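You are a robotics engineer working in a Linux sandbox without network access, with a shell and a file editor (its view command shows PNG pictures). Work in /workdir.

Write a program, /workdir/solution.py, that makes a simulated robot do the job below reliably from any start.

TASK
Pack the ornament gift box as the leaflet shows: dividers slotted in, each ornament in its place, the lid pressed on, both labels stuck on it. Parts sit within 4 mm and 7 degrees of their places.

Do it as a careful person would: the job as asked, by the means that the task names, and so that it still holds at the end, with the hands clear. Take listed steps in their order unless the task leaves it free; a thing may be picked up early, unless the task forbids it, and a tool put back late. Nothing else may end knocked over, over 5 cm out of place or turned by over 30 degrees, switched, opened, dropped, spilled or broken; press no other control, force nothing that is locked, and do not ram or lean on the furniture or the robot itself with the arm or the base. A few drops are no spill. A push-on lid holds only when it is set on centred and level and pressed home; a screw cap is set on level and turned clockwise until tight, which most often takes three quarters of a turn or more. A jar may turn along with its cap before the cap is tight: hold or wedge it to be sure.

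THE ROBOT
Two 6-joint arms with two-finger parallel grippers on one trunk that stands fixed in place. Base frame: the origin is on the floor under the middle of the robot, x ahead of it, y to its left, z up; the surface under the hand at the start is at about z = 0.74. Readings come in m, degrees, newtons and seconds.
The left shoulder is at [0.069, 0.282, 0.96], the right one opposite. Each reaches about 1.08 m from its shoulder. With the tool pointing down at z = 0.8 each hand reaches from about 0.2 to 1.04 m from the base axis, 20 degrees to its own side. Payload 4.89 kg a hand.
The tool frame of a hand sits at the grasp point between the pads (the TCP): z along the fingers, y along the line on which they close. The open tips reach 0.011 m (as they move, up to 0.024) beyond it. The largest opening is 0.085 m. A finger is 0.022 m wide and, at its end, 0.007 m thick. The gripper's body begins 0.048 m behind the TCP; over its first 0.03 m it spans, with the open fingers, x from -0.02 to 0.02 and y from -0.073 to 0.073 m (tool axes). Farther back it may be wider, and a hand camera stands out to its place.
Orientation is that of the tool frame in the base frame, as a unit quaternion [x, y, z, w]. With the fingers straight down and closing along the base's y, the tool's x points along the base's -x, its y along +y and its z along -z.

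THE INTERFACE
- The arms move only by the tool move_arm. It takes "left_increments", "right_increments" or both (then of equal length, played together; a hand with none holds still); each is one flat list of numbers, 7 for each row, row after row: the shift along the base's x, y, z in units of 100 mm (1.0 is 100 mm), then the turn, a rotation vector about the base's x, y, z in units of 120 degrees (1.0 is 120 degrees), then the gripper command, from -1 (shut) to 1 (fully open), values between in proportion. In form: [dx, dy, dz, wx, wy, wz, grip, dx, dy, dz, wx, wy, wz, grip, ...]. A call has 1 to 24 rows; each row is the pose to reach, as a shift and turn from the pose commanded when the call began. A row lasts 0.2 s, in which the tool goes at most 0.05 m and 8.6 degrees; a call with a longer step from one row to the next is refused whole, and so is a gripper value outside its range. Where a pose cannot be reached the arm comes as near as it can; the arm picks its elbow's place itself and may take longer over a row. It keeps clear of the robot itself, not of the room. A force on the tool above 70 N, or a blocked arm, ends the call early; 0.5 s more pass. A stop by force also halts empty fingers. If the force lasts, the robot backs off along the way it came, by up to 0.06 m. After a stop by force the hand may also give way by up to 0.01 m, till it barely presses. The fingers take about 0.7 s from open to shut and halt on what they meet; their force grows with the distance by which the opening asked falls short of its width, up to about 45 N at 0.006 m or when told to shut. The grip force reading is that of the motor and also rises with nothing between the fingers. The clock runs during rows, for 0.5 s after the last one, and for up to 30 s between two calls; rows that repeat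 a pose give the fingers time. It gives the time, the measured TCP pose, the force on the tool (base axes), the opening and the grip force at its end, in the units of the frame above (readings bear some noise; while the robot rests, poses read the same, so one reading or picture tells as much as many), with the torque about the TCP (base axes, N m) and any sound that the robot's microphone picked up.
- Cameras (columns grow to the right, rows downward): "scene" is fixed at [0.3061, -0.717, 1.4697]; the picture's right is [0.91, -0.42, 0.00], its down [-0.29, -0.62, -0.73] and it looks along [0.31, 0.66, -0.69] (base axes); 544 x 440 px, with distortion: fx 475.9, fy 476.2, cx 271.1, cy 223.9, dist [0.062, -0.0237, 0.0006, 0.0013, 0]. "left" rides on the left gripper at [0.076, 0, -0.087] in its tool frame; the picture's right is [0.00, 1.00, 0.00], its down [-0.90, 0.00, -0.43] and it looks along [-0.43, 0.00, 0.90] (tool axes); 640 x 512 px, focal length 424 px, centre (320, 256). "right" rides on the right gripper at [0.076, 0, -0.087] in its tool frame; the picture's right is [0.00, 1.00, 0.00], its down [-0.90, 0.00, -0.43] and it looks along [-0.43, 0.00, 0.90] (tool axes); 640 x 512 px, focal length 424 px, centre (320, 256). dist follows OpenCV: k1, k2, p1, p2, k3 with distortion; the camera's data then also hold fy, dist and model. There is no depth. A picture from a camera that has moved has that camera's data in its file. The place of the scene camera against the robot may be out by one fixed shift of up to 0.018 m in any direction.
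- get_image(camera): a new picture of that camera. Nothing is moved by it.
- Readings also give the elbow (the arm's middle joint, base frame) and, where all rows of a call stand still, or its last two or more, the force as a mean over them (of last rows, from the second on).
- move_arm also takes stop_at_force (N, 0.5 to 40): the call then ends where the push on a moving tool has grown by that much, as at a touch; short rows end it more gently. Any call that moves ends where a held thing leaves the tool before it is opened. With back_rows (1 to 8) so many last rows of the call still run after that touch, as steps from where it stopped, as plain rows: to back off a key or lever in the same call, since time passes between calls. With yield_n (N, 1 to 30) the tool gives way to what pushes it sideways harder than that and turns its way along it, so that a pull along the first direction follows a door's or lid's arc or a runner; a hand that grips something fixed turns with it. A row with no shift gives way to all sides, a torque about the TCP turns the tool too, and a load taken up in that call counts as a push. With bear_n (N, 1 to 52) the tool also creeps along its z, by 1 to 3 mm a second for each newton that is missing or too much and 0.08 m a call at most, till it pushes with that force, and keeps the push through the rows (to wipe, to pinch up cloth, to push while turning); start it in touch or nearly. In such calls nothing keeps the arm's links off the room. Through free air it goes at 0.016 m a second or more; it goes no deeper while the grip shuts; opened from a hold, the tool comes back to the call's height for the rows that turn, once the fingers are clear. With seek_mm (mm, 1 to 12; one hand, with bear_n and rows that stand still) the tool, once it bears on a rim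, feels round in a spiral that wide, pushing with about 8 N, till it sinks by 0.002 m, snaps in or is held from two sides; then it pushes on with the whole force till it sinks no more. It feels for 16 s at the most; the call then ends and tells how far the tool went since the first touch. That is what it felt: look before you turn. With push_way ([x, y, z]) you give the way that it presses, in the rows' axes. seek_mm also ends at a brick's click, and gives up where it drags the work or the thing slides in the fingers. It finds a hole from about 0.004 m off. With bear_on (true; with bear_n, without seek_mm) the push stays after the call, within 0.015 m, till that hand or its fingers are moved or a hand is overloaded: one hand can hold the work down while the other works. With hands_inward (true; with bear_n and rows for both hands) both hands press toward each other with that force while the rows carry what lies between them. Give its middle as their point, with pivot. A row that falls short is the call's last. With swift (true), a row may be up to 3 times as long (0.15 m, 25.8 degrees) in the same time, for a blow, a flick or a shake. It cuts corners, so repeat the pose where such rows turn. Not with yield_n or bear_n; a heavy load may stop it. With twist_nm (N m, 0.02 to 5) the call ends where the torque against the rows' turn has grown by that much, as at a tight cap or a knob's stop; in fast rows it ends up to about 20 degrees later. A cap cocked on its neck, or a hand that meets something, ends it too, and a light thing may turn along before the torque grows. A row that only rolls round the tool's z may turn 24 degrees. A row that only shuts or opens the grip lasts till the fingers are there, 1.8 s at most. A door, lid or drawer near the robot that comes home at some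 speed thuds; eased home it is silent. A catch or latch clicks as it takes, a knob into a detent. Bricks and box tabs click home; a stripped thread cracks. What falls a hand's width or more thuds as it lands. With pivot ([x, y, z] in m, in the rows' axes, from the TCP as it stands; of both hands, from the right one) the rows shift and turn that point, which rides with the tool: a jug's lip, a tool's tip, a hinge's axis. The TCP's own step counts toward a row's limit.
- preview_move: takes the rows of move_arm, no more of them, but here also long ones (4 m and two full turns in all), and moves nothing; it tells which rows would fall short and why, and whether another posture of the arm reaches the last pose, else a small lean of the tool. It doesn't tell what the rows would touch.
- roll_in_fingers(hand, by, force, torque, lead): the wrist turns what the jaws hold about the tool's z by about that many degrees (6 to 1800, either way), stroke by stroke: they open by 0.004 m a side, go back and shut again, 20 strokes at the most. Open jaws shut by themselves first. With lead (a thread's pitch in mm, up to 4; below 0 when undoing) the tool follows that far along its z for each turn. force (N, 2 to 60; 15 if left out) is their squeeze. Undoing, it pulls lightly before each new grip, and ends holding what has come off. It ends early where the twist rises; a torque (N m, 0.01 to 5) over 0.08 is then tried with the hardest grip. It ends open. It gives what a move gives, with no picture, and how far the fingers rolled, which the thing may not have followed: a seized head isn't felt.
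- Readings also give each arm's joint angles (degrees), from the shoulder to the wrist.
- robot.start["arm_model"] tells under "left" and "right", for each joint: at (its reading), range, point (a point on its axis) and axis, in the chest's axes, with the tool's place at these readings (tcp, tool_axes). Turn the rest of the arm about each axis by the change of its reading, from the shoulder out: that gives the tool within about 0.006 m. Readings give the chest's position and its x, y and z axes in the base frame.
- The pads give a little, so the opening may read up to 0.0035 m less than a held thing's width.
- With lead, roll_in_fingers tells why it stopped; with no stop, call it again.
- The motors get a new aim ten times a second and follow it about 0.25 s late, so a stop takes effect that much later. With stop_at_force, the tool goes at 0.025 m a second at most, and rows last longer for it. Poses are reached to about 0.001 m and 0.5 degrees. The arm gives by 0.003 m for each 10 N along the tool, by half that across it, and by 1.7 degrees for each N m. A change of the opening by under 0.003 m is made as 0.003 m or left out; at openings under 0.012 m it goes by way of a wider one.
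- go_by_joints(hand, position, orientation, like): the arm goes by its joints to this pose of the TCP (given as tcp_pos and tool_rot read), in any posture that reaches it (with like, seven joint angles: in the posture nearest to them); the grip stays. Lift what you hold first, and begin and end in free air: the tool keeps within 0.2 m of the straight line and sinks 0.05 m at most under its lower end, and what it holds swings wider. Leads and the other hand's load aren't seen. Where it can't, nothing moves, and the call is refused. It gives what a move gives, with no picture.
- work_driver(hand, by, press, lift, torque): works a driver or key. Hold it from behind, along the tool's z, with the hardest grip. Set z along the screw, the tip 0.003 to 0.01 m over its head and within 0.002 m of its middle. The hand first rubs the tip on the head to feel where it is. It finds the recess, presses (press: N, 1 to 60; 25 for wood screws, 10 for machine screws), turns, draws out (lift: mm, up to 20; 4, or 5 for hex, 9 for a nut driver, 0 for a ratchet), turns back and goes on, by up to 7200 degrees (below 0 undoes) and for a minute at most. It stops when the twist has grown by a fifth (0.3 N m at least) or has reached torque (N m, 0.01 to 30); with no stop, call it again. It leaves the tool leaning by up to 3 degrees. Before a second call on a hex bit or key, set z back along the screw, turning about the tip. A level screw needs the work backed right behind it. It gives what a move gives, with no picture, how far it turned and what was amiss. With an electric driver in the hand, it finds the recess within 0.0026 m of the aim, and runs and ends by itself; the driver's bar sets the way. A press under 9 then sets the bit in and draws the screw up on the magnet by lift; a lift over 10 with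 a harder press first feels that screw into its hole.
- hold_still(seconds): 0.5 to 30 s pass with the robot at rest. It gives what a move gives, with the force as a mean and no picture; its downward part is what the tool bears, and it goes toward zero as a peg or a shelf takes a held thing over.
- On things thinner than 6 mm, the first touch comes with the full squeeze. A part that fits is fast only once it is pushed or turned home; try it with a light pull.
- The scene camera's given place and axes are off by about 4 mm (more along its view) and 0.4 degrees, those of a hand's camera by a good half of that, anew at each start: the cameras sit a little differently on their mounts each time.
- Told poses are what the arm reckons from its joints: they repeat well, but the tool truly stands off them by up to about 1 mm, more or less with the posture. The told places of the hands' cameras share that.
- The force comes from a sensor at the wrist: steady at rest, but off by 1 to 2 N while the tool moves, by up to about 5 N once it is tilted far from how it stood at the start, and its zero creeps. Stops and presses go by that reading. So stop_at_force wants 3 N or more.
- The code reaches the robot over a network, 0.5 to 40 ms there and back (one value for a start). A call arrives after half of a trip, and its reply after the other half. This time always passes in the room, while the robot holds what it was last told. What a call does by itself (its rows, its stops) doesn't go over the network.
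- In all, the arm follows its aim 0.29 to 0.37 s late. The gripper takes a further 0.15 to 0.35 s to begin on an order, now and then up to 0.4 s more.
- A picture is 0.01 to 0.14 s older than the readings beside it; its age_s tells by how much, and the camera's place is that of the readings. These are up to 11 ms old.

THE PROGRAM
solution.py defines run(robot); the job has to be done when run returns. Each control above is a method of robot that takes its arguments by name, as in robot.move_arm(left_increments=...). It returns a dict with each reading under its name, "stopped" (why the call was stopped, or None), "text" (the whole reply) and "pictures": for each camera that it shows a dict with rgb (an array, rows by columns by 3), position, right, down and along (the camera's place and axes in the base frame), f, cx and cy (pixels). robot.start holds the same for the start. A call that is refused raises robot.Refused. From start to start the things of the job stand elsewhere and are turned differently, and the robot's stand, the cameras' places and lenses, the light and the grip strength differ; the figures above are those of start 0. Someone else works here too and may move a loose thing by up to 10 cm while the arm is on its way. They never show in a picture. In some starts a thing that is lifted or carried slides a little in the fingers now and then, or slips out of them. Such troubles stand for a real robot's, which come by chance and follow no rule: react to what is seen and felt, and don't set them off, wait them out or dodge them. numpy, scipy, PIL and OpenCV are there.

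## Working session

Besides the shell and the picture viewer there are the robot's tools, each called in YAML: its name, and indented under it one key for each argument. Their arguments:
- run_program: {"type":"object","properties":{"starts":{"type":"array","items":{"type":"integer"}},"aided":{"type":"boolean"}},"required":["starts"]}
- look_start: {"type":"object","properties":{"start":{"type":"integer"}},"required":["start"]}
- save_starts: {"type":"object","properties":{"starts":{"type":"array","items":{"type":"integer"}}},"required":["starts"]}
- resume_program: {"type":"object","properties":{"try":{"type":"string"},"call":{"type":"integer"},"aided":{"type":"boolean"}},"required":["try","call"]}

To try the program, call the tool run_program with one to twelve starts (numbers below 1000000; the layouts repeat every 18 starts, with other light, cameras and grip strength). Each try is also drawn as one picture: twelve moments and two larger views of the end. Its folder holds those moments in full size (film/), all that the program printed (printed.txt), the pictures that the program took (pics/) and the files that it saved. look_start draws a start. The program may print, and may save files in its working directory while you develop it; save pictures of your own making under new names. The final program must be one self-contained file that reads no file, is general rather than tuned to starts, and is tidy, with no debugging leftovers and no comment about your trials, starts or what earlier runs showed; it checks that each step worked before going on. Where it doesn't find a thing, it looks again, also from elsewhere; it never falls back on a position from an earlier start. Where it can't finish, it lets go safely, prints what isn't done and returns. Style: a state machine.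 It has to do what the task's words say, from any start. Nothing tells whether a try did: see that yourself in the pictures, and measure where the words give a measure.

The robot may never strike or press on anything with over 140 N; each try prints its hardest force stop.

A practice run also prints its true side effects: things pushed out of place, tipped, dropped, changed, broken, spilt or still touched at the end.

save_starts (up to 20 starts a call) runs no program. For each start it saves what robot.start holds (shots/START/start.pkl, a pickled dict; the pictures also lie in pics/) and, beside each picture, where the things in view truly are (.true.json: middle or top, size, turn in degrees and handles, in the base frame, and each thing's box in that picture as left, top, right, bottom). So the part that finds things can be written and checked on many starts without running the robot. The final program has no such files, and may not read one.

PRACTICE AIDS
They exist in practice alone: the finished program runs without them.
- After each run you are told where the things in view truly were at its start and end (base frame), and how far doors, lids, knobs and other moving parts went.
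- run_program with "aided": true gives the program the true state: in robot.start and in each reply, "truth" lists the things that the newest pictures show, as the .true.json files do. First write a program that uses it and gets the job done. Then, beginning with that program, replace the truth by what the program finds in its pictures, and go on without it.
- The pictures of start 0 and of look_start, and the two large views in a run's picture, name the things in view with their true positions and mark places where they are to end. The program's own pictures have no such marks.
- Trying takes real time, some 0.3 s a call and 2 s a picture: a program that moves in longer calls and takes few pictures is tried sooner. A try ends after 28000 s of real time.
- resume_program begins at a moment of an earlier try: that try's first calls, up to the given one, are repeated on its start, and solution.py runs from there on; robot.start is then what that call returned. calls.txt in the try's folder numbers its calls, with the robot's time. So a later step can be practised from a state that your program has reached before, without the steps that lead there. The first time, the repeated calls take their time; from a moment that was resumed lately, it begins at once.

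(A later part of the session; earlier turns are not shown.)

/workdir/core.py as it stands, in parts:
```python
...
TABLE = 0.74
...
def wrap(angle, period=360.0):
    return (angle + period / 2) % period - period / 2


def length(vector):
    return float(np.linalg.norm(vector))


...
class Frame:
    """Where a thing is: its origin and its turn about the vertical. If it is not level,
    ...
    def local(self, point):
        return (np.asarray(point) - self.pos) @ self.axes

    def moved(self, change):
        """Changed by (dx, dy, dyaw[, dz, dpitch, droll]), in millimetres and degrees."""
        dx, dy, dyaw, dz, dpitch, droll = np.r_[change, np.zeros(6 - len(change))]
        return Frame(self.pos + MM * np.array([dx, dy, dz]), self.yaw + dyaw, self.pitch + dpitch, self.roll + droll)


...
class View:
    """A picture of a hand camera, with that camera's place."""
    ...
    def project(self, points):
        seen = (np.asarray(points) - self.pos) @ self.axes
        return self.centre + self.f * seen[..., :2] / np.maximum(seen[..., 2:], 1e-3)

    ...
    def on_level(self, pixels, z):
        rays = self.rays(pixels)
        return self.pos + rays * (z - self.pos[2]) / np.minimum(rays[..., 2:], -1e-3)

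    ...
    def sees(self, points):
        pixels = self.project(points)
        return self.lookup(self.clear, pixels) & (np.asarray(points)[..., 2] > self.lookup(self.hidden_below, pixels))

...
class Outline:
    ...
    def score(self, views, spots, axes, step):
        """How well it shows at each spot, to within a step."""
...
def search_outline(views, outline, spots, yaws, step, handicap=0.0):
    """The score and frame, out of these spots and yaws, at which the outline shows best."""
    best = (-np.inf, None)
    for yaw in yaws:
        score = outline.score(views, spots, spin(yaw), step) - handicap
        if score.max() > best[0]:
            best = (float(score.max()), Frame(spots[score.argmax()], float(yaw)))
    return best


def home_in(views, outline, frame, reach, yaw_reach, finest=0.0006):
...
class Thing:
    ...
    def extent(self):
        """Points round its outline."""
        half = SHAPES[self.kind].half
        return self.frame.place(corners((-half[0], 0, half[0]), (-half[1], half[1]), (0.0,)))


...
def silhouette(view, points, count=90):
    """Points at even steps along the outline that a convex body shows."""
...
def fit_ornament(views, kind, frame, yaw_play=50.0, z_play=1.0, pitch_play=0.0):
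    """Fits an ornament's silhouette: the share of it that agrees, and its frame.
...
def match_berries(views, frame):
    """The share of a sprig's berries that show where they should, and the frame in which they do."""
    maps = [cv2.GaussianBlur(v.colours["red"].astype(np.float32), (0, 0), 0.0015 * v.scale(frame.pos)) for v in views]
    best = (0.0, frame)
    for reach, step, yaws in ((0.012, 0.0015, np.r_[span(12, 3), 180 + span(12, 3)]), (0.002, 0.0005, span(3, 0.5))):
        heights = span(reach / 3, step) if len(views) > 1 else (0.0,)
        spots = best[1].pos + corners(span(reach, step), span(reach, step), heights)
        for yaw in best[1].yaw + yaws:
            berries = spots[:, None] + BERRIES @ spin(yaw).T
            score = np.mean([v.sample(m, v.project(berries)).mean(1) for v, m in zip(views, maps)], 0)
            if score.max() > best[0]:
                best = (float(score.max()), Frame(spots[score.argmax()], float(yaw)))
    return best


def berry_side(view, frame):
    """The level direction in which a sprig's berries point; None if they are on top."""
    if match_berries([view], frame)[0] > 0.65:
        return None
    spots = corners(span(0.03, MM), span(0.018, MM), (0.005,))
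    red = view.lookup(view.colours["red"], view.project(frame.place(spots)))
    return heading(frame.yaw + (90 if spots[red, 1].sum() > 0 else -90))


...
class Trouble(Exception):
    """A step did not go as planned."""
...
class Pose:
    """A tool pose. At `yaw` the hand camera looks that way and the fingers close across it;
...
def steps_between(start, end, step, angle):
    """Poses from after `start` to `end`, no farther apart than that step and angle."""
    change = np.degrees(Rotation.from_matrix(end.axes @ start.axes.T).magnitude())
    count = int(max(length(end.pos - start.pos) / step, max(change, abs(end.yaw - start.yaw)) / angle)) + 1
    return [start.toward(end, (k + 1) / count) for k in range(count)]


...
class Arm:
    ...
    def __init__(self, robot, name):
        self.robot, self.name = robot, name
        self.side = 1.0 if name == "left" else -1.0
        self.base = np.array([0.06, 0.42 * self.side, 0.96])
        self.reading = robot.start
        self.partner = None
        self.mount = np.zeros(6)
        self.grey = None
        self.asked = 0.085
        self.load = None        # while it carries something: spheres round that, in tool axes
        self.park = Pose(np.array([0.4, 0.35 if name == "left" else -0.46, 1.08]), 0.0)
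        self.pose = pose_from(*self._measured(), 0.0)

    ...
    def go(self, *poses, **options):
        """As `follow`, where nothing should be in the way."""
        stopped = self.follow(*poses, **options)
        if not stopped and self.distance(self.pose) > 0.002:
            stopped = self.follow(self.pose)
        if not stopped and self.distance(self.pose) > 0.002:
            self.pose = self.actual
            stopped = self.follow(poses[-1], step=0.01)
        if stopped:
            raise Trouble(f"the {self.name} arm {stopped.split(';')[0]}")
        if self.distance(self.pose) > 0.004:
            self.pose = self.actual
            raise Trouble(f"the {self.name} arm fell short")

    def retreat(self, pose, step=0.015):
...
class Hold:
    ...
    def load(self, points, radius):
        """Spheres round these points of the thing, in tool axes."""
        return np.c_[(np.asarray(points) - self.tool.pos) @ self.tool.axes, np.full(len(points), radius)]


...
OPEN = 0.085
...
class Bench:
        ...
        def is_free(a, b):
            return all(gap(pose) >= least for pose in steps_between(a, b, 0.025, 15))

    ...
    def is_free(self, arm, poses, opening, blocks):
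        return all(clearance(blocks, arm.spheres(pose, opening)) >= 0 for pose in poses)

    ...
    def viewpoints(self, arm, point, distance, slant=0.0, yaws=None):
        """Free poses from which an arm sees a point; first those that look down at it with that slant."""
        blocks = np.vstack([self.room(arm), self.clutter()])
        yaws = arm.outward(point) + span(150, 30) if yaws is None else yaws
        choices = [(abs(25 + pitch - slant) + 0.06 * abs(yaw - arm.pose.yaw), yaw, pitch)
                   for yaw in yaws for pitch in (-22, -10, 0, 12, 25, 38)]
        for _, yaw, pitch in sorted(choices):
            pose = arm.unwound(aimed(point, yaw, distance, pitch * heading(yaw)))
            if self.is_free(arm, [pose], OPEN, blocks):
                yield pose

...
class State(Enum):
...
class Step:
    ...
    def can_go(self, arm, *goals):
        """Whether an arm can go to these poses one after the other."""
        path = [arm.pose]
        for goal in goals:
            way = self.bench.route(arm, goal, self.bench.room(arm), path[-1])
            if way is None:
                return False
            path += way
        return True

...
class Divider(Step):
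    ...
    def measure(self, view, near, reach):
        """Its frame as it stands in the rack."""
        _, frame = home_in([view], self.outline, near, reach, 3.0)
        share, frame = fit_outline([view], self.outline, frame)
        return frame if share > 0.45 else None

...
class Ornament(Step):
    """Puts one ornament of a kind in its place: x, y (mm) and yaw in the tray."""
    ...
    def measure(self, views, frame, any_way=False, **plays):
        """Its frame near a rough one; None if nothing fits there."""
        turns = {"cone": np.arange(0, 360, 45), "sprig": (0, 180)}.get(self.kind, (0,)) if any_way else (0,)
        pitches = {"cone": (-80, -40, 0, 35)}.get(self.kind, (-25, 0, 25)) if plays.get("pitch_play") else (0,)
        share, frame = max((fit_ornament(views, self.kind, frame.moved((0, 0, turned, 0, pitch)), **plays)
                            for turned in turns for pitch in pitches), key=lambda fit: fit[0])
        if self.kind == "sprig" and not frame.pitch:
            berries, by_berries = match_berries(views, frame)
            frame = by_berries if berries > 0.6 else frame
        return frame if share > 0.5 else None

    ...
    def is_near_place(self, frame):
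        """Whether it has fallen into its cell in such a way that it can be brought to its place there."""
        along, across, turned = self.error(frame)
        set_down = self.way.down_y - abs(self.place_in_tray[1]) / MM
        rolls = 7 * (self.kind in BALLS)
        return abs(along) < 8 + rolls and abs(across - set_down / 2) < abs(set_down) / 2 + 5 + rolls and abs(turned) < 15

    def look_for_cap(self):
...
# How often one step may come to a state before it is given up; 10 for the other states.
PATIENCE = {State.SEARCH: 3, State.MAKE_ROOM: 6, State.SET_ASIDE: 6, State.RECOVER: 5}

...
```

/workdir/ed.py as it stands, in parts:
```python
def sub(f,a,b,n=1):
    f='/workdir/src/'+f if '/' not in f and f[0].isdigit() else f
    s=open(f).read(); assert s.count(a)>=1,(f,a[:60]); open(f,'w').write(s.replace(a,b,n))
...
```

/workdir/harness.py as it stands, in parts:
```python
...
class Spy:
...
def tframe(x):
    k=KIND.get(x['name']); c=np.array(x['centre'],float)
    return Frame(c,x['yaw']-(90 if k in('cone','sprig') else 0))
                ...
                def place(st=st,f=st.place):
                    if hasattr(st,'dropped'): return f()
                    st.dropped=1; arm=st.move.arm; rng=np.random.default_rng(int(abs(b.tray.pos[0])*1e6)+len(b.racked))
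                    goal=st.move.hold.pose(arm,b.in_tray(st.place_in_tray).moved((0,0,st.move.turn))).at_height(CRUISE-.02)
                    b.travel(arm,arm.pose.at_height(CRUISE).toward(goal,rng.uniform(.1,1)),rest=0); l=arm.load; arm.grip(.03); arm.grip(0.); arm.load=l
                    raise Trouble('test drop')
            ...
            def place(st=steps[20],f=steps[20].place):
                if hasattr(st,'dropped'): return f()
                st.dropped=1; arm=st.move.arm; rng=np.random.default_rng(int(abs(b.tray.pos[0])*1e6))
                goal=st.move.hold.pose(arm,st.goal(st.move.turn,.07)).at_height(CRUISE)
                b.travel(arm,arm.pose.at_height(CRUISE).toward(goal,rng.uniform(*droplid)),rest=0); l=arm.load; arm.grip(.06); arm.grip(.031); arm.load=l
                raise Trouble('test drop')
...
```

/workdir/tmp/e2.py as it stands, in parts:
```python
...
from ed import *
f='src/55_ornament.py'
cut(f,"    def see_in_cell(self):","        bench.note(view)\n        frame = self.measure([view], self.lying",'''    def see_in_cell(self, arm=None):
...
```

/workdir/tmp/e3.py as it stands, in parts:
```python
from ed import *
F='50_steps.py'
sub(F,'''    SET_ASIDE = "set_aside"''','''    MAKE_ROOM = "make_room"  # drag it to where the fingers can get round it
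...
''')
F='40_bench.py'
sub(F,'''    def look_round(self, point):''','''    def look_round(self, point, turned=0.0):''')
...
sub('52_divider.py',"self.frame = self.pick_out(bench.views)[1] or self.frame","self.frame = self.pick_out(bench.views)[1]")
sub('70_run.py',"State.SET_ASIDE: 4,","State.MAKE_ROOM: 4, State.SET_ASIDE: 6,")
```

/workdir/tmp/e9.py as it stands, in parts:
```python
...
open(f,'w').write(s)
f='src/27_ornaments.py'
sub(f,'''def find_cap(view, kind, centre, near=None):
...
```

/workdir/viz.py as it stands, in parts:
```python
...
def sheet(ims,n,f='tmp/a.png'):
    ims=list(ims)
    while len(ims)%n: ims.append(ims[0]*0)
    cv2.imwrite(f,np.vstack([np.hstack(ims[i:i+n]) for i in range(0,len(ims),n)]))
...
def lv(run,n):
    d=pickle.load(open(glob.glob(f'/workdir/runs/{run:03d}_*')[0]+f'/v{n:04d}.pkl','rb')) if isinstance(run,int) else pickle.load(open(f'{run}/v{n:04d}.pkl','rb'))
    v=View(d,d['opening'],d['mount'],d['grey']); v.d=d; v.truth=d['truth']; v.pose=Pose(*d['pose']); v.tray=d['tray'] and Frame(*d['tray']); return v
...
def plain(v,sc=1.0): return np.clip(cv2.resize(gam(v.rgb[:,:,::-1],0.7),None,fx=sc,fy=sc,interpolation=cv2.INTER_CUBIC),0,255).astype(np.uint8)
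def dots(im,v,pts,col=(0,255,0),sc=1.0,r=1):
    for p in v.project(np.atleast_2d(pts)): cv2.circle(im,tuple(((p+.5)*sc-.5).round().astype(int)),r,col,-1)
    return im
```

```bash
cd /workdir && for s in 140 141 142 144; do echo == $s; awk '/^#14 /,0' runs/111_start$s/log.txt | cut -c1-170; done
```

```text
== 140
#14 the first berry sprig  @288 t=628
   find>pick @291 cpu 0
      heard 301 thud
the first berry sprig: test drop 0.36
   recover>find @323 cpu 4
   find>pick @334 cpu 2 DROPPED at [  83.3 -285.1  -27. ] e4.4 t71 p0
   pick>set_aside @342 cpu 1 left lean 32 yaw 80 open 44 w 26.8 ASIDE
   set_aside>find @347 cpu 0
   find>pick @359 cpu 2 DROPPED at [ 17.8 180.8 -30. ] e2.3 t0 p0
   pick>place @368 cpu 0 right lean 0 yaw -11 open 44 w 26.0 
   place>check @374 cpu 1 trayerr [ 0.6 -0.9 -0.2]
   check>correct @376 cpu 1 err [ 1.9  9.1 -1.9] trayerr [ 1.3 -0.8 -0.2] TRUE [ 2.2  9.3 -1. ] tilt 0
   correct>check @380 cpu 0 push
   check>done @382 cpu 1 err [ 1.  -0.1 -0.9] seen 1.0 -0.9 trayerr [ 1.5 -1.1 -0.2] TRUE [ 2.1 -0.2  0. ] tilt 0
#15 the second berry sprig  @382 t=826
   find>pick @385 cpu 0
      heard 395 thud
the second berry sprig: test drop 0.52
   recover>find @417 cpu 5
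   find>pick @428 cpu 3 DROPPED at [299.8 -19.9 -30. ] e4.1 t180 p0
   pick>set_aside @436 cpu 1 left lean 32 yaw 143 open 44 w 25.3 ASIDE
   set_aside>find @442 cpu 0
   find>pick @454 cpu 3 DROPPED at [ 13.8 189.2 -29. ] e3.5 t109 p0
   pick>set_aside @462 cpu 1 right lean 32 yaw 171 open 44 w 24.4 ASIDE
   set_aside>find @467 cpu 0
   find>pick @478 cpu 3 DROPPED at [  82.9 -182.8  -29. ] e4.2 t71 p0
   pick>find @480 cpu 1 right lean 32 yaw 38 open 44 w 85.1 ASIDE
   find>pick @491 cpu 3 DROPPED at [  82.9 -182.8  -29. ] e4.1 t71 p0
the second berry sprig: the fingers met something on the way down
   recover>check @497 cpu 0
   check>find @497 cpu 0 trayerr [ 1.5 -1.1 -0.2]
   find>pick @508 cpu 2 DROPPED at [  83.9 -183.1  -29. ] e4.0 t71 p0
the second berry sprig: the fingers met something on the way down
   recover>check @514 cpu 0
   check>find @514 cpu 0 trayerr [ 1.5 -1.1 -0.2]
   find>pick @525 cpu 3 DROPPED at [  84.8 -183.4  -29. ] e3.4 t71 p0
the second berry sprig: the fingers met something on the way down
   recover>check @531 cpu 0
   check>find @531 cpu 0 trayerr [ 1.5 -1.1 -0.2]
   find>pick @542 cpu 2 DROPPED at [  85.1 -182.5  -29. ] e4.4 t71 p0
   pick>find @544 cpu 1 right lean 32 yaw 37 open 44 w 85.1 ASIDE
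   find>pick @555 cpu 3 DROPPED at [  85.1 -182.5  -29. ] e3.8 t71 p0
   pick>set_aside @564 cpu 1 right lean 32 yaw -144 open 44 w 26.0 ASIDE
   set_aside>find @568 cpu 0
   find>pick @578 cpu 3 DROPPED at [ 25.5 183.1 -30. ] e2.1 t0 p0
   pick>place @586 cpu 0 right lean 0 yaw 85 open 44 w 26.0 
   place>check @593 cpu 1 trayerr [ 1.3 -1.2 -0.2]
   check>correct @595 cpu 1 err [ 1.  10.8 -2.9] trayerr [ 1.1 -1.1 -0.3] TRUE [ 1.6 10.6 -2. ] tilt 0
   correct>check @599 cpu 0 push
   check>done @601 cpu 1 err [ 0.8  1.6 -1.1] seen 1.8 -1.1 trayerr [ 0.9 -1.5 -0.3] TRUE [0.4 1.7 0. ] tilt 0
The box is packed.
calls 602 pics 159 t 1301.7
== 141
#14 the first berry sprig  @273 t=590
   find>pick @275 cpu 1
the first berry sprig: test drop 0.55
   recover>find @309 cpu 4
   find>pick @322 cpu 2 DROPPED at [ 209.7 -101.3  -30. ] e2.1 t0 p0
   pick>place @330 cpu 0 left lean 0 yaw 60 open 44 w 26.0 
   place>check @339 cpu 2 trayerr [ 0.1  0.9 -0.3]
   check>correct @341 cpu 1 err [-0.5 10.7  0.2] trayerr [ 0.   0.9 -0.4] TRUE [ 0.6 10.9  1. ] tilt 0
   correct>check @345 cpu 0 push
   check>done @347 cpu 1 err [-0.8  1.1 -1.2] seen 1.4 -1.2 trayerr [-0.1  0.7 -0.4] TRUE [-0.4  1.1  0. ] tilt 0
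#15 the second berry sprig  @347 t=742
   find>pick @349 cpu 0
      heard 360 thud
the second berry sprig: test drop 0.32
   recover>find @374 cpu 2
   find>pick @385 cpu 2 DROPPED at [ 149.1 -464.5  -26. ] e4.2 t180 p0
   pick>set_aside @393 cpu 1 left lean 0 yaw 146 open 44 w 26.0 ASIDE
   set_aside>find @399 cpu 0
   find>pick @409 cpu 2
   pick>set_aside @418 cpu 1 left lean 32 yaw -175 open 44 w 24.7 ASIDE
   set_aside>find @422 cpu 0
   find>pick @432 cpu 2 DROPPED at [ 241. -195.  -29.] e3.4 t109 p0
the second berry sprig: the right arm fell short
   recover>check @438 cpu 0
   check>find @438 cpu 0 trayerr [-0.1  0.7 -0.4]
   find>pick @453 cpu 3 DROPPED at [ 241. -195.  -29.] e5.3 t109 p0
   pick>set_aside @461 cpu 1 left lean 0 yaw 15 open 44 w 24.4 ASIDE
   set_aside>find @466 cpu 0
   find>pick @476 cpu 2 DROPPED at [  10. -153.  -29.] e1.6 t109 p0
   pick>set_aside @484 cpu 1 left lean 32 yaw 4 open 44 w 24.4 ASIDE
   set_aside>find @489 cpu 0
   find>pick @499 cpu 2 DROPPED at [ 249.7 -200.8  -29. ] e10.6 t71 p0
   pick>find @502 cpu 1 left lean 32 yaw -166 open 44 w 85.3 ASIDE
   find>pick @512 cpu 2 DROPPED at [ 249.7 -200.8  -29. ] e4.3 t71 p0
   pick>find @515 cpu 1 left lean 0 yaw -169 open 44 w 85.3 ASIDE
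   find>pick @525 cpu 3 DROPPED at [ 249.7 -200.8  -29. ] e5.1 t71 p0
   pick>set_aside @533 cpu 1 left lean 0 yaw 15 open 44 w 24.4 ASIDE
   set_aside>find @538 cpu 0
   find>pick @548 cpu 3 DROPPED at [  20.4 -162.6  -29. ] e3.2 t71 p0
   pick>find @550 cpu 1 left lean 32 yaw 8 open 44 w 85.3 ASIDE
Not done: the second berry sprig (the right arm fell short)
calls 551 pics 145 t 1173.3
== 142
#14 the first berry sprig  @252 t=576
   find>pick @254 cpu 0
the first berry sprig: test drop 0.59
   recover>find @285 cpu 4
   find>pick @296 cpu 3 DROPPED at [-151.9   -3.8  -30. ] e2.1 t0 p0
   pick>place @304 cpu 0 left lean 0 yaw 70 open 44 w 26.0 
   place>check @313 cpu 1 trayerr [-1.  0.  0.]
   check>correct @315 cpu 1 err [-1.  14.2 -1.1] trayerr [-0.7 -0.1 -0. ] TRUE [-1.3 13.4  0. ] tilt 0
the first berry sprig: the fingers met something beside it
   recover>check @318 cpu 0
   check>correct @320 cpu 1 err [-0.6 11.8 -0.3] trayerr [-0.8 -0.1 -0. ] TRUE [-1.  11.4  0. ] tilt 0
the first berry sprig: the fingers met something beside it
   recover>check @323 cpu 0
   check>correct @325 cpu 1 err [-0.6  9.8 -1. ] trayerr [-0.7 -0.  -0. ] TRUE [-0.8  9.4  0. ] tilt 0
   correct>check @329 cpu 0 push
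   check>done @331 cpu 1 err [-0.8  0.8 -0.6] seen 1.1 -0.6 trayerr [-0.7 -0.3 -0. ] TRUE [-0.7  0.4  0. ] tilt 0
#15 the second berry sprig  @331 t=732
   find>pick @333 cpu 0
the second berry sprig: test drop 0.61
   recover>find @364 cpu 5
   find>pick @375 cpu 3 DROPPED at [-187.4 -182.1  -29. ] e4.1 t109 p0
   pick>set_aside @384 cpu 1 left lean 32 yaw -178 open 44 w 24.8 ASIDE
   set_aside>find @388 cpu 0
   find>pick @398 cpu 3 DROPPED at [-189.2  -20.1  -29. ] e3.9 t71 p0
   pick>find @400 cpu 2 left lean 32 yaw 10 open 44 w 85.3 ASIDE
   find>pick @411 cpu 2 DROPPED at [-189.2  -20.1  -29. ] e5.1 t71 p0
the second berry sprig: the fingers met something on the way down
   recover>check @417 cpu 0
   check>find @417 cpu 0 trayerr [-0.7 -0.3 -0. ]
   find>pick @428 cpu 3 DROPPED at [-189.1  -21.1  -29. ] e5.1 t71 p0
the second berry sprig: the fingers met something on the way down
   recover>check @434 cpu 0
   check>find @434 cpu 0 trayerr [-0.7 -0.3 -0. ]
   find>pick @445 cpu 3 DROPPED at [-189.   -22.1  -29. ] e5.5 t71 p0
   pick>find @447 cpu 2 left lean 32 yaw 7 open 44 w 84.8 ASIDE
   find>pick @457 cpu 2 DROPPED at [-189.   -22.1  -29. ] e5.0 t71 p0
the second berry sprig: the fingers met something on the way down
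   recover>check @463 cpu 0
   check>find @463 cpu 0 trayerr [-0.7 -0.3 -0. ]
   find>pick @474 cpu 2 DROPPED at [-190.   -22.2  -29. ] e4.6 t71 p0
the second berry sprig: the fingers met something on the way down
   recover>check @480 cpu 0
   check>find @480 cpu 0 trayerr [-0.7 -0.3 -0. ]
   find>pick @491 cpu 3 DROPPED at [-189.8  -23.2  -29. ] e4.4 t71 p0
the second berry sprig: the fingers met something on the way down
Not done: the second berry sprig (the fingers met something on the way down)
calls 497 pics 146 t 1076.0
== 144
#14 the first berry sprig  @323 t=687
   find>pick @325 cpu 0
      heard 336 thud
the first berry sprig: test drop 0.55
   recover>find @357 cpu 5
   find>pick @368 cpu 2 DROPPED at [ 28.6  98.9 -29. ] e2.6 t109 p0
   pick>set_aside @376 cpu 51 left lean 40 yaw 91 open 36 w 25.2 ASIDE
   set_aside>find @381 cpu 0
   find>pick @391 cpu 2 DROPPED at [ -4.4 229.8 -29. ] e4.4 t109 p0
   pick>set_aside @400 cpu 1 left lean 32 yaw -184 open 44 w 24.4 ASIDE
   set_aside>find @404 cpu 0
   find>pick @414 cpu 2 DROPPED at [119.7 202.5 -29. ] e4.5 t71 p0
   pick>find @417 cpu 1 left lean 32 yaw -173 open 44 w 84.7 ASIDE
   find>pick @427 cpu 3 DROPPED at [119.7 202.5 -29. ] e11.5 t71 p0
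   pick>find @430 cpu 1 left lean 32 yaw -172 open 44 w 84.7 ASIDE
   find>pick @440 cpu 2 DROPPED at [119.7 202.5 -29. ] e4.5 t71 p0
the first berry sprig: the right arm fell short
   recover>check @445 cpu 0
   check>find @445 cpu 0 trayerr [ 0.4  4.2 -0.2]
   find>pick @461 cpu 3 DROPPED at [119.7 202.5 -29. ] e4.5 t71 p0
   pick>find @464 cpu 1 left lean 32 yaw -171 open 44 w 84.7 ASIDE
   find>pick @474 cpu 2 DROPPED at [119.7 202.5 -29. ] e4.3 t71 p0
the first berry sprig: the right arm fell short
   recover>check @479 cpu 0
   check>find @479 cpu 0 trayerr [ 0.4  4.2 -0.2]
   find>pick @496 cpu 2 DROPPED at [119.7 202.5 -29. ] e3.3 t71 p0
the first berry sprig: the fingers met something on the way down
   recover>check @503 cpu 0
   check>find @503 cpu 0 trayerr [ 0.4  4.2 -0.2]
   find>pick @513 cpu 2 DROPPED at [118.7 202.5 -29. ] e3.8 t71 p0
   pick>find @516 cpu 1 left lean 32 yaw -172 open 44 w 84.7 ASIDE
#15 the second berry sprig  @516 t=1124
   find>pick @518 cpu 0
the second berry sprig: the right arm fell short
   recover>check @524 cpu 0
   check>find @524 cpu 0 trayerr [ 0.4  4.2 -0.2]
   find>pick @541 cpu 2
   pick>find @544 cpu 1 left lean 32 yaw -170 open 44 w 84.7 ASIDE
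   find>pick @554 cpu 3
the second berry sprig: the fingers met something on the way down
   recover>check @561 cpu 0
   check>find @561 cpu 0 trayerr [ 0.4  4.2 -0.2]
   find>pick @571 cpu 2
the second berry sprig: the fingers met something on the way down
   recover>check @578 cpu 0
   check>find @578 cpu 0 trayerr [ 0.4  4.2 -0.2]
   find>pick @588 cpu 2
   pick>find @591 cpu 1 left lean 32 yaw -173 open 44 w 84.7 ASIDE
   find>pick @601 cpu 2
the second berry sprig: the right arm fell short
   recover>check @606 cpu 0
   check>find @606 cpu 0 trayerr [ 0.4  4.2 -0.2]
   find>pick @622 cpu 2
the second berry sprig: the fingers met something on the way down
   recover>check @629 cpu 0
   check>find @629 cpu 0 trayerr [ 0.4  4.2 -0.2]
   find>pick @639 cpu 2
the second berry sprig: the fingers met something on the way down
Not done: the first berry sprig (the fingers met something on the way down); the second berry sprig (the fingers met something on the way down)
calls 647 pics 183 t 1406.4
```

```bash
cd /workdir && awk '$1>=440 && $1<=446' runs/111_start144/moves.txt | cut -c1-200; echo; awk '$1>=432 && $1<=439' runs/111_start141/moves.txt | cut -c1-200; echo;  awk '$1>=411 && $1<=418' runs/111_start142/moves.txt | cut -c1-200; ls runs/111_start142/v04[01]*.pkl; sed -n 1,103p src/20_view.py
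```

```text
441 l t957 [ 400.2  349.4 1080. ] F [0.2 0.8 1. ] T [-100.   20.   90.] w 84.7 rows 13 stop None 
442 r t963 [419.2   3.4 911.4] F [ 0.5 -1.2  0.3] T [150.  30.  10.] w 85.1 rows 22 stop None 
443 r t965 [437.9 111.2 858.6] F [ 0.6 -1.   1.1] T [200.  50.  10.] w 85.1 rows 9 stop None 
444 r t966 [438.  110.9 858.7] F [ 0.6 -1.4  1. ] T [230.  50.  10.] w 85.1 rows 2 stop None 
445 r t967 [438.  111.  858.7] F [ 0.6 -1.1  0.6] T [160.  50.  10.] w 85.1 rows 8 stop None 
446 r t968 [437.9 111.  865.1] F [ 0.6 -1.7  0.5] T [230.  50.  10.] w 85.1 rows 22 stop None 

433 l t926 [ 400.2  349.7 1080.1] F [-0.1 -0.7  0.1] T [120. -20. -10.] w 84.8 rows 15 stop None 
434 r t931 [337.1  67.  918. ] F [-0.2 -1.   0.7] T [180. -30.  30.] w 85.3 rows 22 stop None 
435 r t933 [336.6 223.7 849.1] F [ 0.  -1.7  0.5] T [230. -10.  30.] w 85.3 rows 10 stop None 
436 r t934 [336.7 223.5 849.5] F [-0.4 -1.8  0.6] T [240. -60.  60.] w 85.3 rows 2 stop None 
437 r t935 [336.7 223.5 849.5] F [-0.1 -1.8  0.6] T [250. -20.  50.] w 85.3 rows 6 stop None 
438 r t936 [336.7 223.5 849.5] F [-0.1 -1.6  0.7] T [230. -20.  40.] w 85.3 rows 5 stop None 
439 r t941 [ 383.3 -337.6  994.5] F [-0.4 -0.4  0. ] T [ 50. -40. -20.] w 85.3 rows 22 stop None 

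412 l t906 [594.1  10.7 817.7] F [ 0.1  0.2 -1.1] T [-10. 130.  20.] w 85.3 rows 17 stop None 
414 l t908 [594.1  10.8 817.8] F [ 0.4  0.2 -1.2] T [  0. 150.  40.] w 44.4 rows 2 stop None 
415 l t909 [591.    5.6 798.8] F [ 0.5  0.  -1.5] T [ 60. 170.  40.] w 44.4 rows 1 stop None 
416 l t911 [589.8  20.2 775. ] F [ 1.   0.4 -1.2] T [-30. 240.  90.] w 44.4 rows 9 stop 6 stopped in row 9 (left hand): the force on the tool changed 
417 l t913 [593.6  -5.7 817.6] F [ 0.2  0.7 -2.2] T [ 20. 140.  30.] w 44.4 rows 5 stop None 
418 l t916 [613.   47.  866.3] F [ 0.2  0.6 -0.9] T [-130.  120.   30.] w 85.3 rows 11 stop None 
runs/111_start142/v0400.pkl
runs/111_start142/v0402.pkl
runs/111_start142/v0405.pkl
runs/111_start142/v0407.pkl
runs/111_start142/v0409.pkl
runs/111_start142/v0411.pkl
runs/111_start142/v0413.pkl
runs/111_start142/v0419.pkl

# ------------------------------------------------------------------ pictures

class View:
    """A picture of a hand camera, with that camera's place."""

    def __init__(self, picture, opening, mount, grey=None):
        self.grey = grey
        self.rgb = picture["rgb"].astype(np.float32)
        self.f = picture["f"]
        self.centre = np.array([picture["cx"], picture["cy"]])
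        self.told_pos = np.array(picture["position"], float)
        axes = np.column_stack([picture["right"], picture["down"], picture["along"]])
        self.told_axes = Rotation.from_matrix(axes).as_matrix()
        self.remount(mount)
        self.clear = self._beside_fingers(opening)
        self.hidden_below = np.zeros((1, 1))        # heights, for each pixel or for all
        self.smooth = cv2.GaussianBlur(self.rgb, (0, 0), 0.7)

    def remount(self, mount):
        """Applies the camera's error on its mount: shift (mm) and turn (degrees)."""
        self.pos = self.told_pos + self.told_axes @ mount[:3] * MM
        self.axes = self.told_axes @ turn(mount[3:])

    def _beside_fingers(self, opening):
        tool_to_camera = np.array([[0.0, 1.0, 0.0], [-0.902, 0.0, -0.431], CAMERA_ALONG])
        tip, half = tip_reach(opening), opening / 2
        pad = corners((-0.011, 0.011), (half, half + 0.013), (tip - 0.04, tip))
        links = np.vstack([corners((-0.014, 0.014), (half, half + 0.03), (tip - 0.04,)),
                           corners((-0.02, 0.02), (0.02, 0.07), (-0.07,))])
        hidden = np.zeros(self.rgb.shape[:2], np.uint8)
        for part, side in itertools.product((pad, links), (1, -1)):
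            seen = (part * [1, side, 1] - CAMERA_AT) @ tool_to_camera.T
            pixels = self.centre + self.f * seen[:, :2] / seen[:, 2:]
            cv2.fillConvexPoly(hidden, cv2.convexHull(pixels.astype(np.int32)), 1)
        hidden = cv2.dilate(hidden, np.ones((25, 25), np.uint8))
        hidden[:3], hidden[-3:], hidden[:, :3], hidden[:, -3:] = 1, 1, 1, 1
        return hidden == 0

    def project(self, points):
        seen = (np.asarray(points) - self.pos) @ self.axes
        return self.centre + self.f * seen[..., :2] / np.maximum(seen[..., 2:], 1e-3)

    def rays(self, pixels):
        offsets = (np.asarray(pixels, float) - self.centre) / self.f
        rays = np.concatenate([offsets, np.ones_like(offsets[..., :1])], -1) @ self.axes.T
        return rays / np.linalg.norm(rays, axis=-1, keepdims=True)

    def on_level(self, pixels, z):
        rays = self.rays(pixels)
        return self.pos + rays * (z - self.pos[2]) / np.minimum(rays[..., 2:], -1e-3)

    def lookup(self, image, pixels):
        """Values of the nearest pixels; outside the picture, those of its border."""
        columns = np.clip(np.rint(pixels[..., 0]), 0, image.shape[1] - 1).astype(int)
        rows = np.clip(np.rint(pixels[..., 1]), 0, image.shape[0] - 1).astype(int)
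        return image[rows, columns]

    def sees(self, points):
        pixels = self.project(points)
        return self.lookup(self.clear, pixels) & (np.asarray(points)[..., 2] > self.lookup(self.hidden_below, pixels))

    def sample(self, image, pixels):
        """Values between the pixels."""
        count = pixels.size // 2
        grid = np.zeros((count // 1024 + 1, 1024, 2), np.float32)
        grid.reshape(-1, 2)[:count] = pixels.reshape(-1, 2)
        values = cv2.remap(image, grid, None, cv2.INTER_LINEAR, borderMode=cv2.BORDER_REPLICATE)
        return values.reshape(-1, *image.shape[2:])[:count].reshape(pixels.shape[:-1] + image.shape[2:])

    def scale(self, point):
        """Pixels to a metre at a point."""
        return self.f / ((point - self.pos) @ self.axes[:, 2])

    @cached_property
    def colours(self):
        """Masks of the colours that stand out from both the grey table and kraft card."""
        logs = np.log(self.smooth + 4) - self.grey
        warm, blue = logs[..., 0] - logs[..., 1], logs[..., 2] - logs[..., 1]
        redness, light = warm + 0.8 * blue, logs.max(-1)
        glare = (self.smooth[..., :2].min(-1) > 249) & (self.smooth[..., 2] < 248)
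        return {"red": redness > 0.55,
                "brown": (redness > 0.11) & (redness <= 0.55) & (blue < -0.1),
                "dark": (redness < 0.4) & (np.abs(redness) > 0.06) & (warm > 0.15) & (light < -0.45),
                "gold": (redness < -0.15) & (warm > 0.06),
                "green": (redness < -0.13) & (warm <= 0.06) & (light < -0.25),
                "lime": (redness < -0.13) & (warm <= 0.06) & (light > 0.1) | glare,
                "kraft": (np.abs(redness) < 0.11) & (blue < -0.14),
                "silver": (np.abs(warm) < 0.13) & (np.abs(blue) < 0.2)}


def share_on(views, masks, points):
    """The share of these points that the views see on their masks."""
    hits = [view.lookup(mask, view.project(points[view.sees(points)])) for view, mask in zip(views, masks)]
    return np.concatenate(hits + [[0]]).mean()


def table_grey(views):
    """The logarithm of the bare table's colour, as one camera sees it."""
    spots = corners(np.arange(0.35, 0.95, 0.005), np.arange(-0.5, 0.55, 0.005), (TABLE,))
    logs = np.vstack([np.log(v.lookup(v.smooth, v.project(spots[v.sees(spots)])) + 4) for v in views])
    coolness = logs[:, 2] - logs[:, 0]
    return np.median(logs[np.abs(coolness - np.percentile(coolness, 85)) < 0.08], 0)
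```

```bash
cd /workdir && cat > t_sp.py <<'E'
from viz import *
import harness
ims=[]
for run,ns in (('runs/111_start142',(398,400)),('runs/111_start142',(411,413)),('runs/111_start142',(428,430)),('runs/111_start144',(414,417)),('runs/111_start144',(427,430))):
    try: vs=[lv(run,n) for n in ns]
    except Exception as e: print(e); continue
    o=Ornament(None,'x','sprig',0,21,0)
    xs=[x for x in vs[0].truth if x['name']=='berry sprig' and x['tilt']>30]; T=harness.tframe(xs[0])
    print(run,ns,{k:v for k,v in xs[0].items() if k!='box'})
    start=vs[0].on_level(vs[0].project(T.pos),TABLE+.016)
    f=o.measure([vs[0]],Frame(start,T.yaw),True,z_play=.3)
    print(' single',T.local(f.pos)*1000,wrap(f.yaw-T.yaw,180),'berries',match_berries([vs[0]],f)[0])
    s,g=fit_ornament(vs,'sprig',f,z_play=3); b,h=match_berries(vs,g)
    print(' both',s,T.local(g.pos)*1000,wrap(g.yaw-T.yaw,180),'berries',b,T.local(h.pos)*1000)
    s,g2=fit_ornament(vs[1:],'sprig',g,z_play=.01); b,h=match_berries(vs[1:],g2)
    print(' again',s,T.local(g2.pos)*1000,'berries',b,T.local(h.pos)*1000, 'side',berry_side(vs[0],f)@T.axes)
    for v in vs:
        im=plain(v,2); dots(im,v,silhouette(v,g.place(o.shape.points)),sc=2); dots(im,v,T.pos,(255,0,0),2,3)
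        c=(v.project(T.pos)*2).astype(int); im=cv2.copyMakeBorder(im,300,300,300,300,0); ims.append(cv2.resize(im[c[1]:c[1]+600,c[0]:c[0]+600],(300,300),interpolation=cv2.INTER_AREA))
sheet(ims,4)
E
python3 t_sp.py
```

```text
runs/111_start142 (398, 400) {'name': 'berry sprig', 'centre': [0.585, 0.047, 0.755], 'size': [0.032, 0.102, 0.029], 'yaw': 100.0, 'tilt': 71, 'foot_top_z': [0.735, 0.775]}
 single [ -0.8 -12.6   1. ] -1.380484759805256 berries 0.627170741558075
 both 0.6185595567867036 [ 4.5  1.  -1.6] -0.7475021637185364 berries 0.6729481220245361 [  1.  -10.6  -5.6]
 again 0.6184162062615102 [ 5.   0.8 -1.6] berries 0.5041753053665161 [-2.8 -5.9 -1.6] side [0. 1. 0.]
runs/111_start142 (411, 413) {'name': 'berry sprig', 'centre': [0.585, 0.047, 0.755], 'size': [0.032, 0.102, 0.029], 'yaw': 100.0, 'tilt': 71, 'foot_top_z': [0.735, 0.775]}
 single [ -0.6 -12.5   1. ] -2.6650904935244455 berries 0.6409486532211304
 both 0.6362573099415205 [ 4.5  0.3 -0.7] -0.6882750758116742 berries 0.6717539429664612 [  0.5 -10.7  -4.7]
 again 0.63634131368938 [ 4.7  0.2 -0.7] berries 0.49239999055862427 [-3.6 -6.4 -0.7] side [0. 1. 0.]
runs/111_start142 (428, 430) {'name': 'berry sprig', 'centre': [0.585, 0.048, 0.755], 'size': [0.032, 0.102, 0.029], 'yaw': 100.0, 'tilt': 71, 'foot_top_z': [0.735, 0.775]}
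 single [ -1.3 -13.3   1. ] -0.17405033220899213 berries 0.624213695526123
 both 0.6035703293321022 [ 4.1  0.6 -1.3] -0.12581542129055379 berries 0.6697338819503784 [  0.5 -11.5  -4.3]
 again 0.6187845303867404 [ 5.   0.5 -1.3] berries 0.49562421441078186 [-2.8 -6.2 -1.3] side [0. 1. 0.]
runs/111_start144 (414, 417) {'name': 'berry sprig', 'centre': [0.472, 0.112, 0.755], 'size': [0.032, 0.102, 0.029], 'yaw': -82.0, 'tilt': 71, 'foot_top_z': [0.735, 0.775]}
 single [-5.4  0.9  1. ] 5.529281724073485 berries 0.4713597297668457
 both 0.6874576792859342 [-5.5  0.4  0.1] 6.105075566631285 berries 0.5735527873039246 [  0.3 -12.   -4.4]
 again 0.6992019643953346 [-5.3  0.8  0.1] berries 0.6486753821372986 [ -1.8 -13.8   0.1] side [ 0.1 -1.   0. ]
runs/111_start144 (427, 430) {'name': 'berry sprig', 'centre': [0.472, 0.112, 0.755], 'size': [0.032, 0.102, 0.029], 'yaw': -82.0, 'tilt': 71, 'foot_top_z': [0.735, 0.775]}
 single [3.2 1.  1. ] -0.6916997010629586 berries 0.4473799169063568
 both 0.749769159741459 [2.8 0.7 2.4] 1.7763497859245945 berries 0.49779078364372253 [  0.1 -11.1  -2.6]
 again 0.7977900552486189 [2.8 0.5 2.4] berries 0.525959849357605 [-2.4 -7.9  2.4] side [-0. -1.  0.]
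```

View /workdir/tmp/a.png

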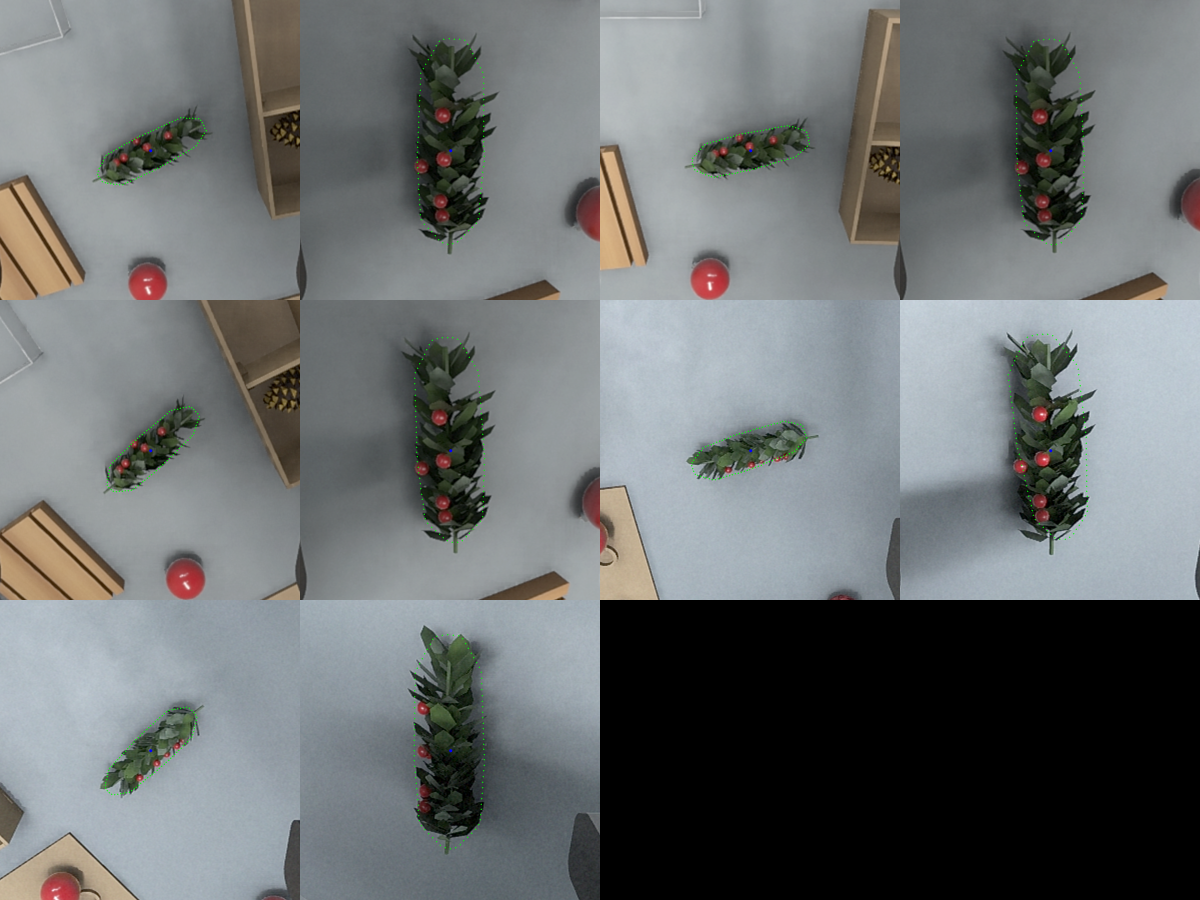

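```bash
cd /workdir && cat > t_sp2.py <<'E'
from viz import *
import harness,re
from multiprocessing import Pool
def one(f):
    d=pickle.load(open(f,'rb'))
    if not d.get('tag') or 'sprig' not in d['tag'][0] or not d['truth']: return []
    v=View(d,d['opening'],d['mount'],d['grey']); out=[]
    for x in d['truth']:
        if x['name']!='berry sprig' or x['centre'][2]>.765: continue
        T=harness.tframe(x)
        if length(v.pos-T.pos)>.29 or not v.sees(Thing('sprig',T).extent()).all(): continue
        s,g=max((fit_ornament([v],'sprig',T.moved((2,-2,t)),z_play=.3) for t in(0,180)),key=lambda r:r[0]); b,h=match_berries([v],g)
        out.append((d['tag'][1],x['tilt'],s,b,*(g.local(h.pos)[:2]*1000),*(T.local(h.pos)[:2]*1000),f))
    return out
fs=sorted(glob.glob('runs/10[589]_*/v*.pkl')+glob.glob('runs/11[01]_*/v*.pkl'))
R=sum(Pool(8).map(one,fs,20),[])
pickle.dump(R,open('tmp/sp2.pkl','wb'))
for tag in('find','pick','check'):
  for lo,hi in((0,10),(10,60),(60,90),(90,140),(140,181)):
    A=np.array([r[2:8] for r in R if r[0]==tag and lo<=r[1]<hi])
    if len(A): print(tag,lo,len(A),'score',np.percentile(A[:,1],(0,10,50,90,100)).round(2),'across',np.percentile(abs(A[:,3]),(0,10,50,90,100)).round(1),'along',np.percentile(abs(A[:,2]),(50,100)).round(1))
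E
nproc; time python3 t_sp2.py
```

```text
2
find 0 84 score [0.8 0.8 0.8 0.9 0.9] across [0.  0.  0.3 0.7 1.3] along [6.5 9.5]
find 10 1 score [0.8 0.8 0.8 0.8 0.8] across [5.7 5.7 5.7 5.7 5.7] along [4.7 4.7]
find 60 97 score [0.5 0.5 0.6 0.6 0.6] across [ 4.7  5.9 11.7 12.8 13.3] along [4.1 6.9]
find 90 49 score [0.1 0.2 0.2 0.4 0.5] across [ 3.   5.3  8.3 13.6 14.1] along [ 4.8 14.7]
find 140 21 score [0. 0. 0. 0. 0.] across [ 0.   0.   0.   6.1 12. ] along [ 0.  12.3]
pick 0 67 score [0.7 0.8 0.8 0.9 0.9] across [0.  0.  0.3 0.9 5.4] along [4.  7.6]
pick 10 1 score [0.8 0.8 0.8 0.8 0.8] across [4.8 4.8 4.8 4.8 4.8] along [3.3 3.3]
pick 60 48 score [0.3 0.5 0.7 0.7 0.7] across [ 3.9  6.9 13.3 13.9 14.1] along [ 2.1 11.9]
pick 90 7 score [0.  0.1 0.4 0.5 0.5] across [ 2.5  8.4 12.9 14.5 15.9] along [1.8 8.7]
pick 140 3 score [0. 0. 0. 0. 0.] across [0. 0. 0. 0. 0.] along [0. 0.]
check 0 111 score [0.8 0.8 0.8 0.9 0.9] across [0.  0.  0.3 0.8 1.2] along [5.6 8.6]
real	0m29.111s
user	0m52.370s
sys	0m3.225s
```

```bash
cd /workdir && python3 -c "
import pickle
R=pickle.load(open('tmp/sp2.pkl','rb'))
for r in R:
    if (r[1]>10 and r[3]>.52 and abs(r[5])<8) or (r[1]<=10 and (r[3]<.74 or abs(r[5])>2)): print(r[0],r[1],'%.2f %.2f %.1f %.1f %.1f %.1f'%r[2:8],r[8])
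"; cat ed.py; grep -n "reaches(" src/*.py
```

```text
pick 5 0.85 0.74 -7.0 0.1 -0.5 0.5 runs/105_start111/v0370.pkl
pick 0 0.69 0.82 -5.6 5.4 0.8 -0.4 runs/109_start133/v0743.pkl
find 26 0.67 0.81 -4.7 -5.7 -0.3 -4.4 runs/109_start135/v0851.pkl
pick 26 0.66 0.78 -3.3 4.8 -0.7 -4.0 runs/109_start135/v0853.pkl
find 71 0.72 0.53 -6.1 -7.4 -0.6 5.5 runs/109_start135/v0898.pkl
find 71 0.72 0.56 -4.9 -7.5 -0.7 6.6 runs/109_start135/v0922.pkl
find 71 0.81 0.53 -6.9 -5.9 0.5 6.0 runs/109_start138/v0651.pkl
find 71 0.74 0.58 -4.9 -7.6 -0.1 7.9 runs/109_start138/v0667.pkl
find 71 0.82 0.54 -6.5 -5.9 0.0 6.7 runs/109_start138/v0691.pkl
find 71 0.75 0.57 -6.3 -6.8 -0.1 7.8 runs/109_start138/v0706.pkl
find 71 0.71 0.59 -5.6 -7.3 -1.2 8.0 runs/109_start138/v0721.pkl
find 71 0.71 0.60 -5.7 -6.9 -0.7 8.5 runs/109_start138/v0737.pkl
find 71 0.74 0.59 -5.6 -6.9 0.3 8.3 runs/109_start138/v0752.pkl
find 71 0.76 0.54 -6.2 -5.3 0.4 5.7 runs/110_start139/v0348.pkl
find 71 0.75 0.59 -5.7 -6.8 -1.0 8.0 runs/110_start139/v0364.pkl
find 71 0.66 0.53 -4.6 -6.1 -0.8 7.2 runs/110_start141/v0372.pkl
find 71 0.75 0.55 -5.6 -5.2 -0.9 5.8 runs/111_start139/v0420.pkl
find 71 0.78 0.56 -6.5 -5.5 -0.2 6.3 runs/111_start139/v0444.pkl
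pick 71 0.82 0.55 -6.5 -8.0 -2.8 -8.2 runs/111_start141/v0502.pkl
def sub(f,a,b,n=1):
    f='/workdir/src/'+f if '/' not in f and f[0].isdigit() else f
    s=open(f).read(); assert s.count(a)>=1,(f,a[:60]); open(f,'w').write(s.replace(a,b,n))
def cut(f,a,b,new):
    f='/workdir/src/'+f if '/' not in f and f[0].isdigit() else f
    s=open(f).read(); i=s.index(a); j=s.index(b,i) if b else len(s); open(f,'w').write(s[:i]+new+s[j:])
src/30_arm.py:182:    def reaches(self, *poses):
src/60_lid.py:304:                        and self.can_go(arm, pick.backed(0.03), poses[0]) and arm.reaches(*way, pick)):
```

```bash
cd /workdir && cat > e1.py <<'E'
from ed import *
sub('27_ornaments.py','''    """The share of a sprig's berries that show where they should, and the frame in which they do."""''','''    """The frame of a sprig by its berries, from that of its silhouette; None unless they are on top."""''')
sub('27_ornaments.py','''                best = (float(score.max()), Frame(spots[score.argmax()], float(yaw)))
    return best
''','''                best = (float(score.max()), Frame(spots[score.argmax()], float(yaw)))
    off_middle = abs(frame.local(best[1].pos)[1])
    return best[1] if best[0] - 15 * off_middle > 0.61 else None
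''')
sub('27_ornaments.py','if match_berries([view], frame)[0] > 0.65:','if match_berries([view], frame):')
sub('55_ornament.py','''            berries, by_berries = match_berries(views, frame)
            frame = by_berries if berries > 0.6 else frame
''','''            frame = match_berries(views, frame) or frame
''')
sub('55_ornament.py','''        return abs(along) < 8 + rolls and abs(across - set_down / 2) < abs(set_down) / 2 + 5 + rolls and abs(turned) < 15
''','''        return (abs(along) < 8 + rolls and abs(across - set_down / 2) < abs(set_down) / 2 + 5 + rolls
                and abs(turned) < 15)
''')
sub('30_arm.py','''        self.park = Pose(''','''        self.missed = []        # poses that it has fallen short of
        self.park = Pose(''')
sub('30_arm.py','''            self.pose = self.actual
            raise Trouble(f"the {self.name} arm fell short")
''','''            self.pose = self.actual
            self.missed.append(poses[-1])
            raise Trouble(f"the {self.name} arm fell short")

    def has_missed(self, pose):
        """Whether it has fallen short of a pose much like this one."""
        return any(len(steps_between(pose, missed, 0.03, 15)) == 1 for missed in self.missed)
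''')
sub('50_steps.py','''            if way is None:
                return False
            path += way''','''            if way is None or arm.has_missed(goal):
                return False
            path += way''')
sub('40_bench.py','''            if self.is_free(arm, [pose], OPEN, blocks):
                yield pose''','''            if self.is_free(arm, [pose], OPEN, blocks) and not arm.has_missed(pose):
                yield pose''')
sub('70_run.py','''PATIENCE = {State.SEARCH: 3, State.MAKE_ROOM: 6, State.SET_ASIDE: 6, State.RECOVER: 5}''','''PATIENCE = {State.FIND: 14, State.SEARCH: 3, State.PICK: 14, State.MAKE_ROOM: 6, State.SET_ASIDE: 7, State.RECOVER: 5}''')
E
python3 e1.py; grep -n "match_berries" src/*.py; sh sol.sh "dropo=(13,14,15),at=(0.3,1.0),only=(0,1,2,3,12,13,14,15)"; awk 'length>120' core.py; python3 -c "import core"
```

```text
src/27_ornaments.py:186:def match_berries(views, frame):
src/27_ornaments.py:204:    if match_berries([view], frame):
src/55_ornament.py:65:            frame = match_berries(views, frame) or frame
```

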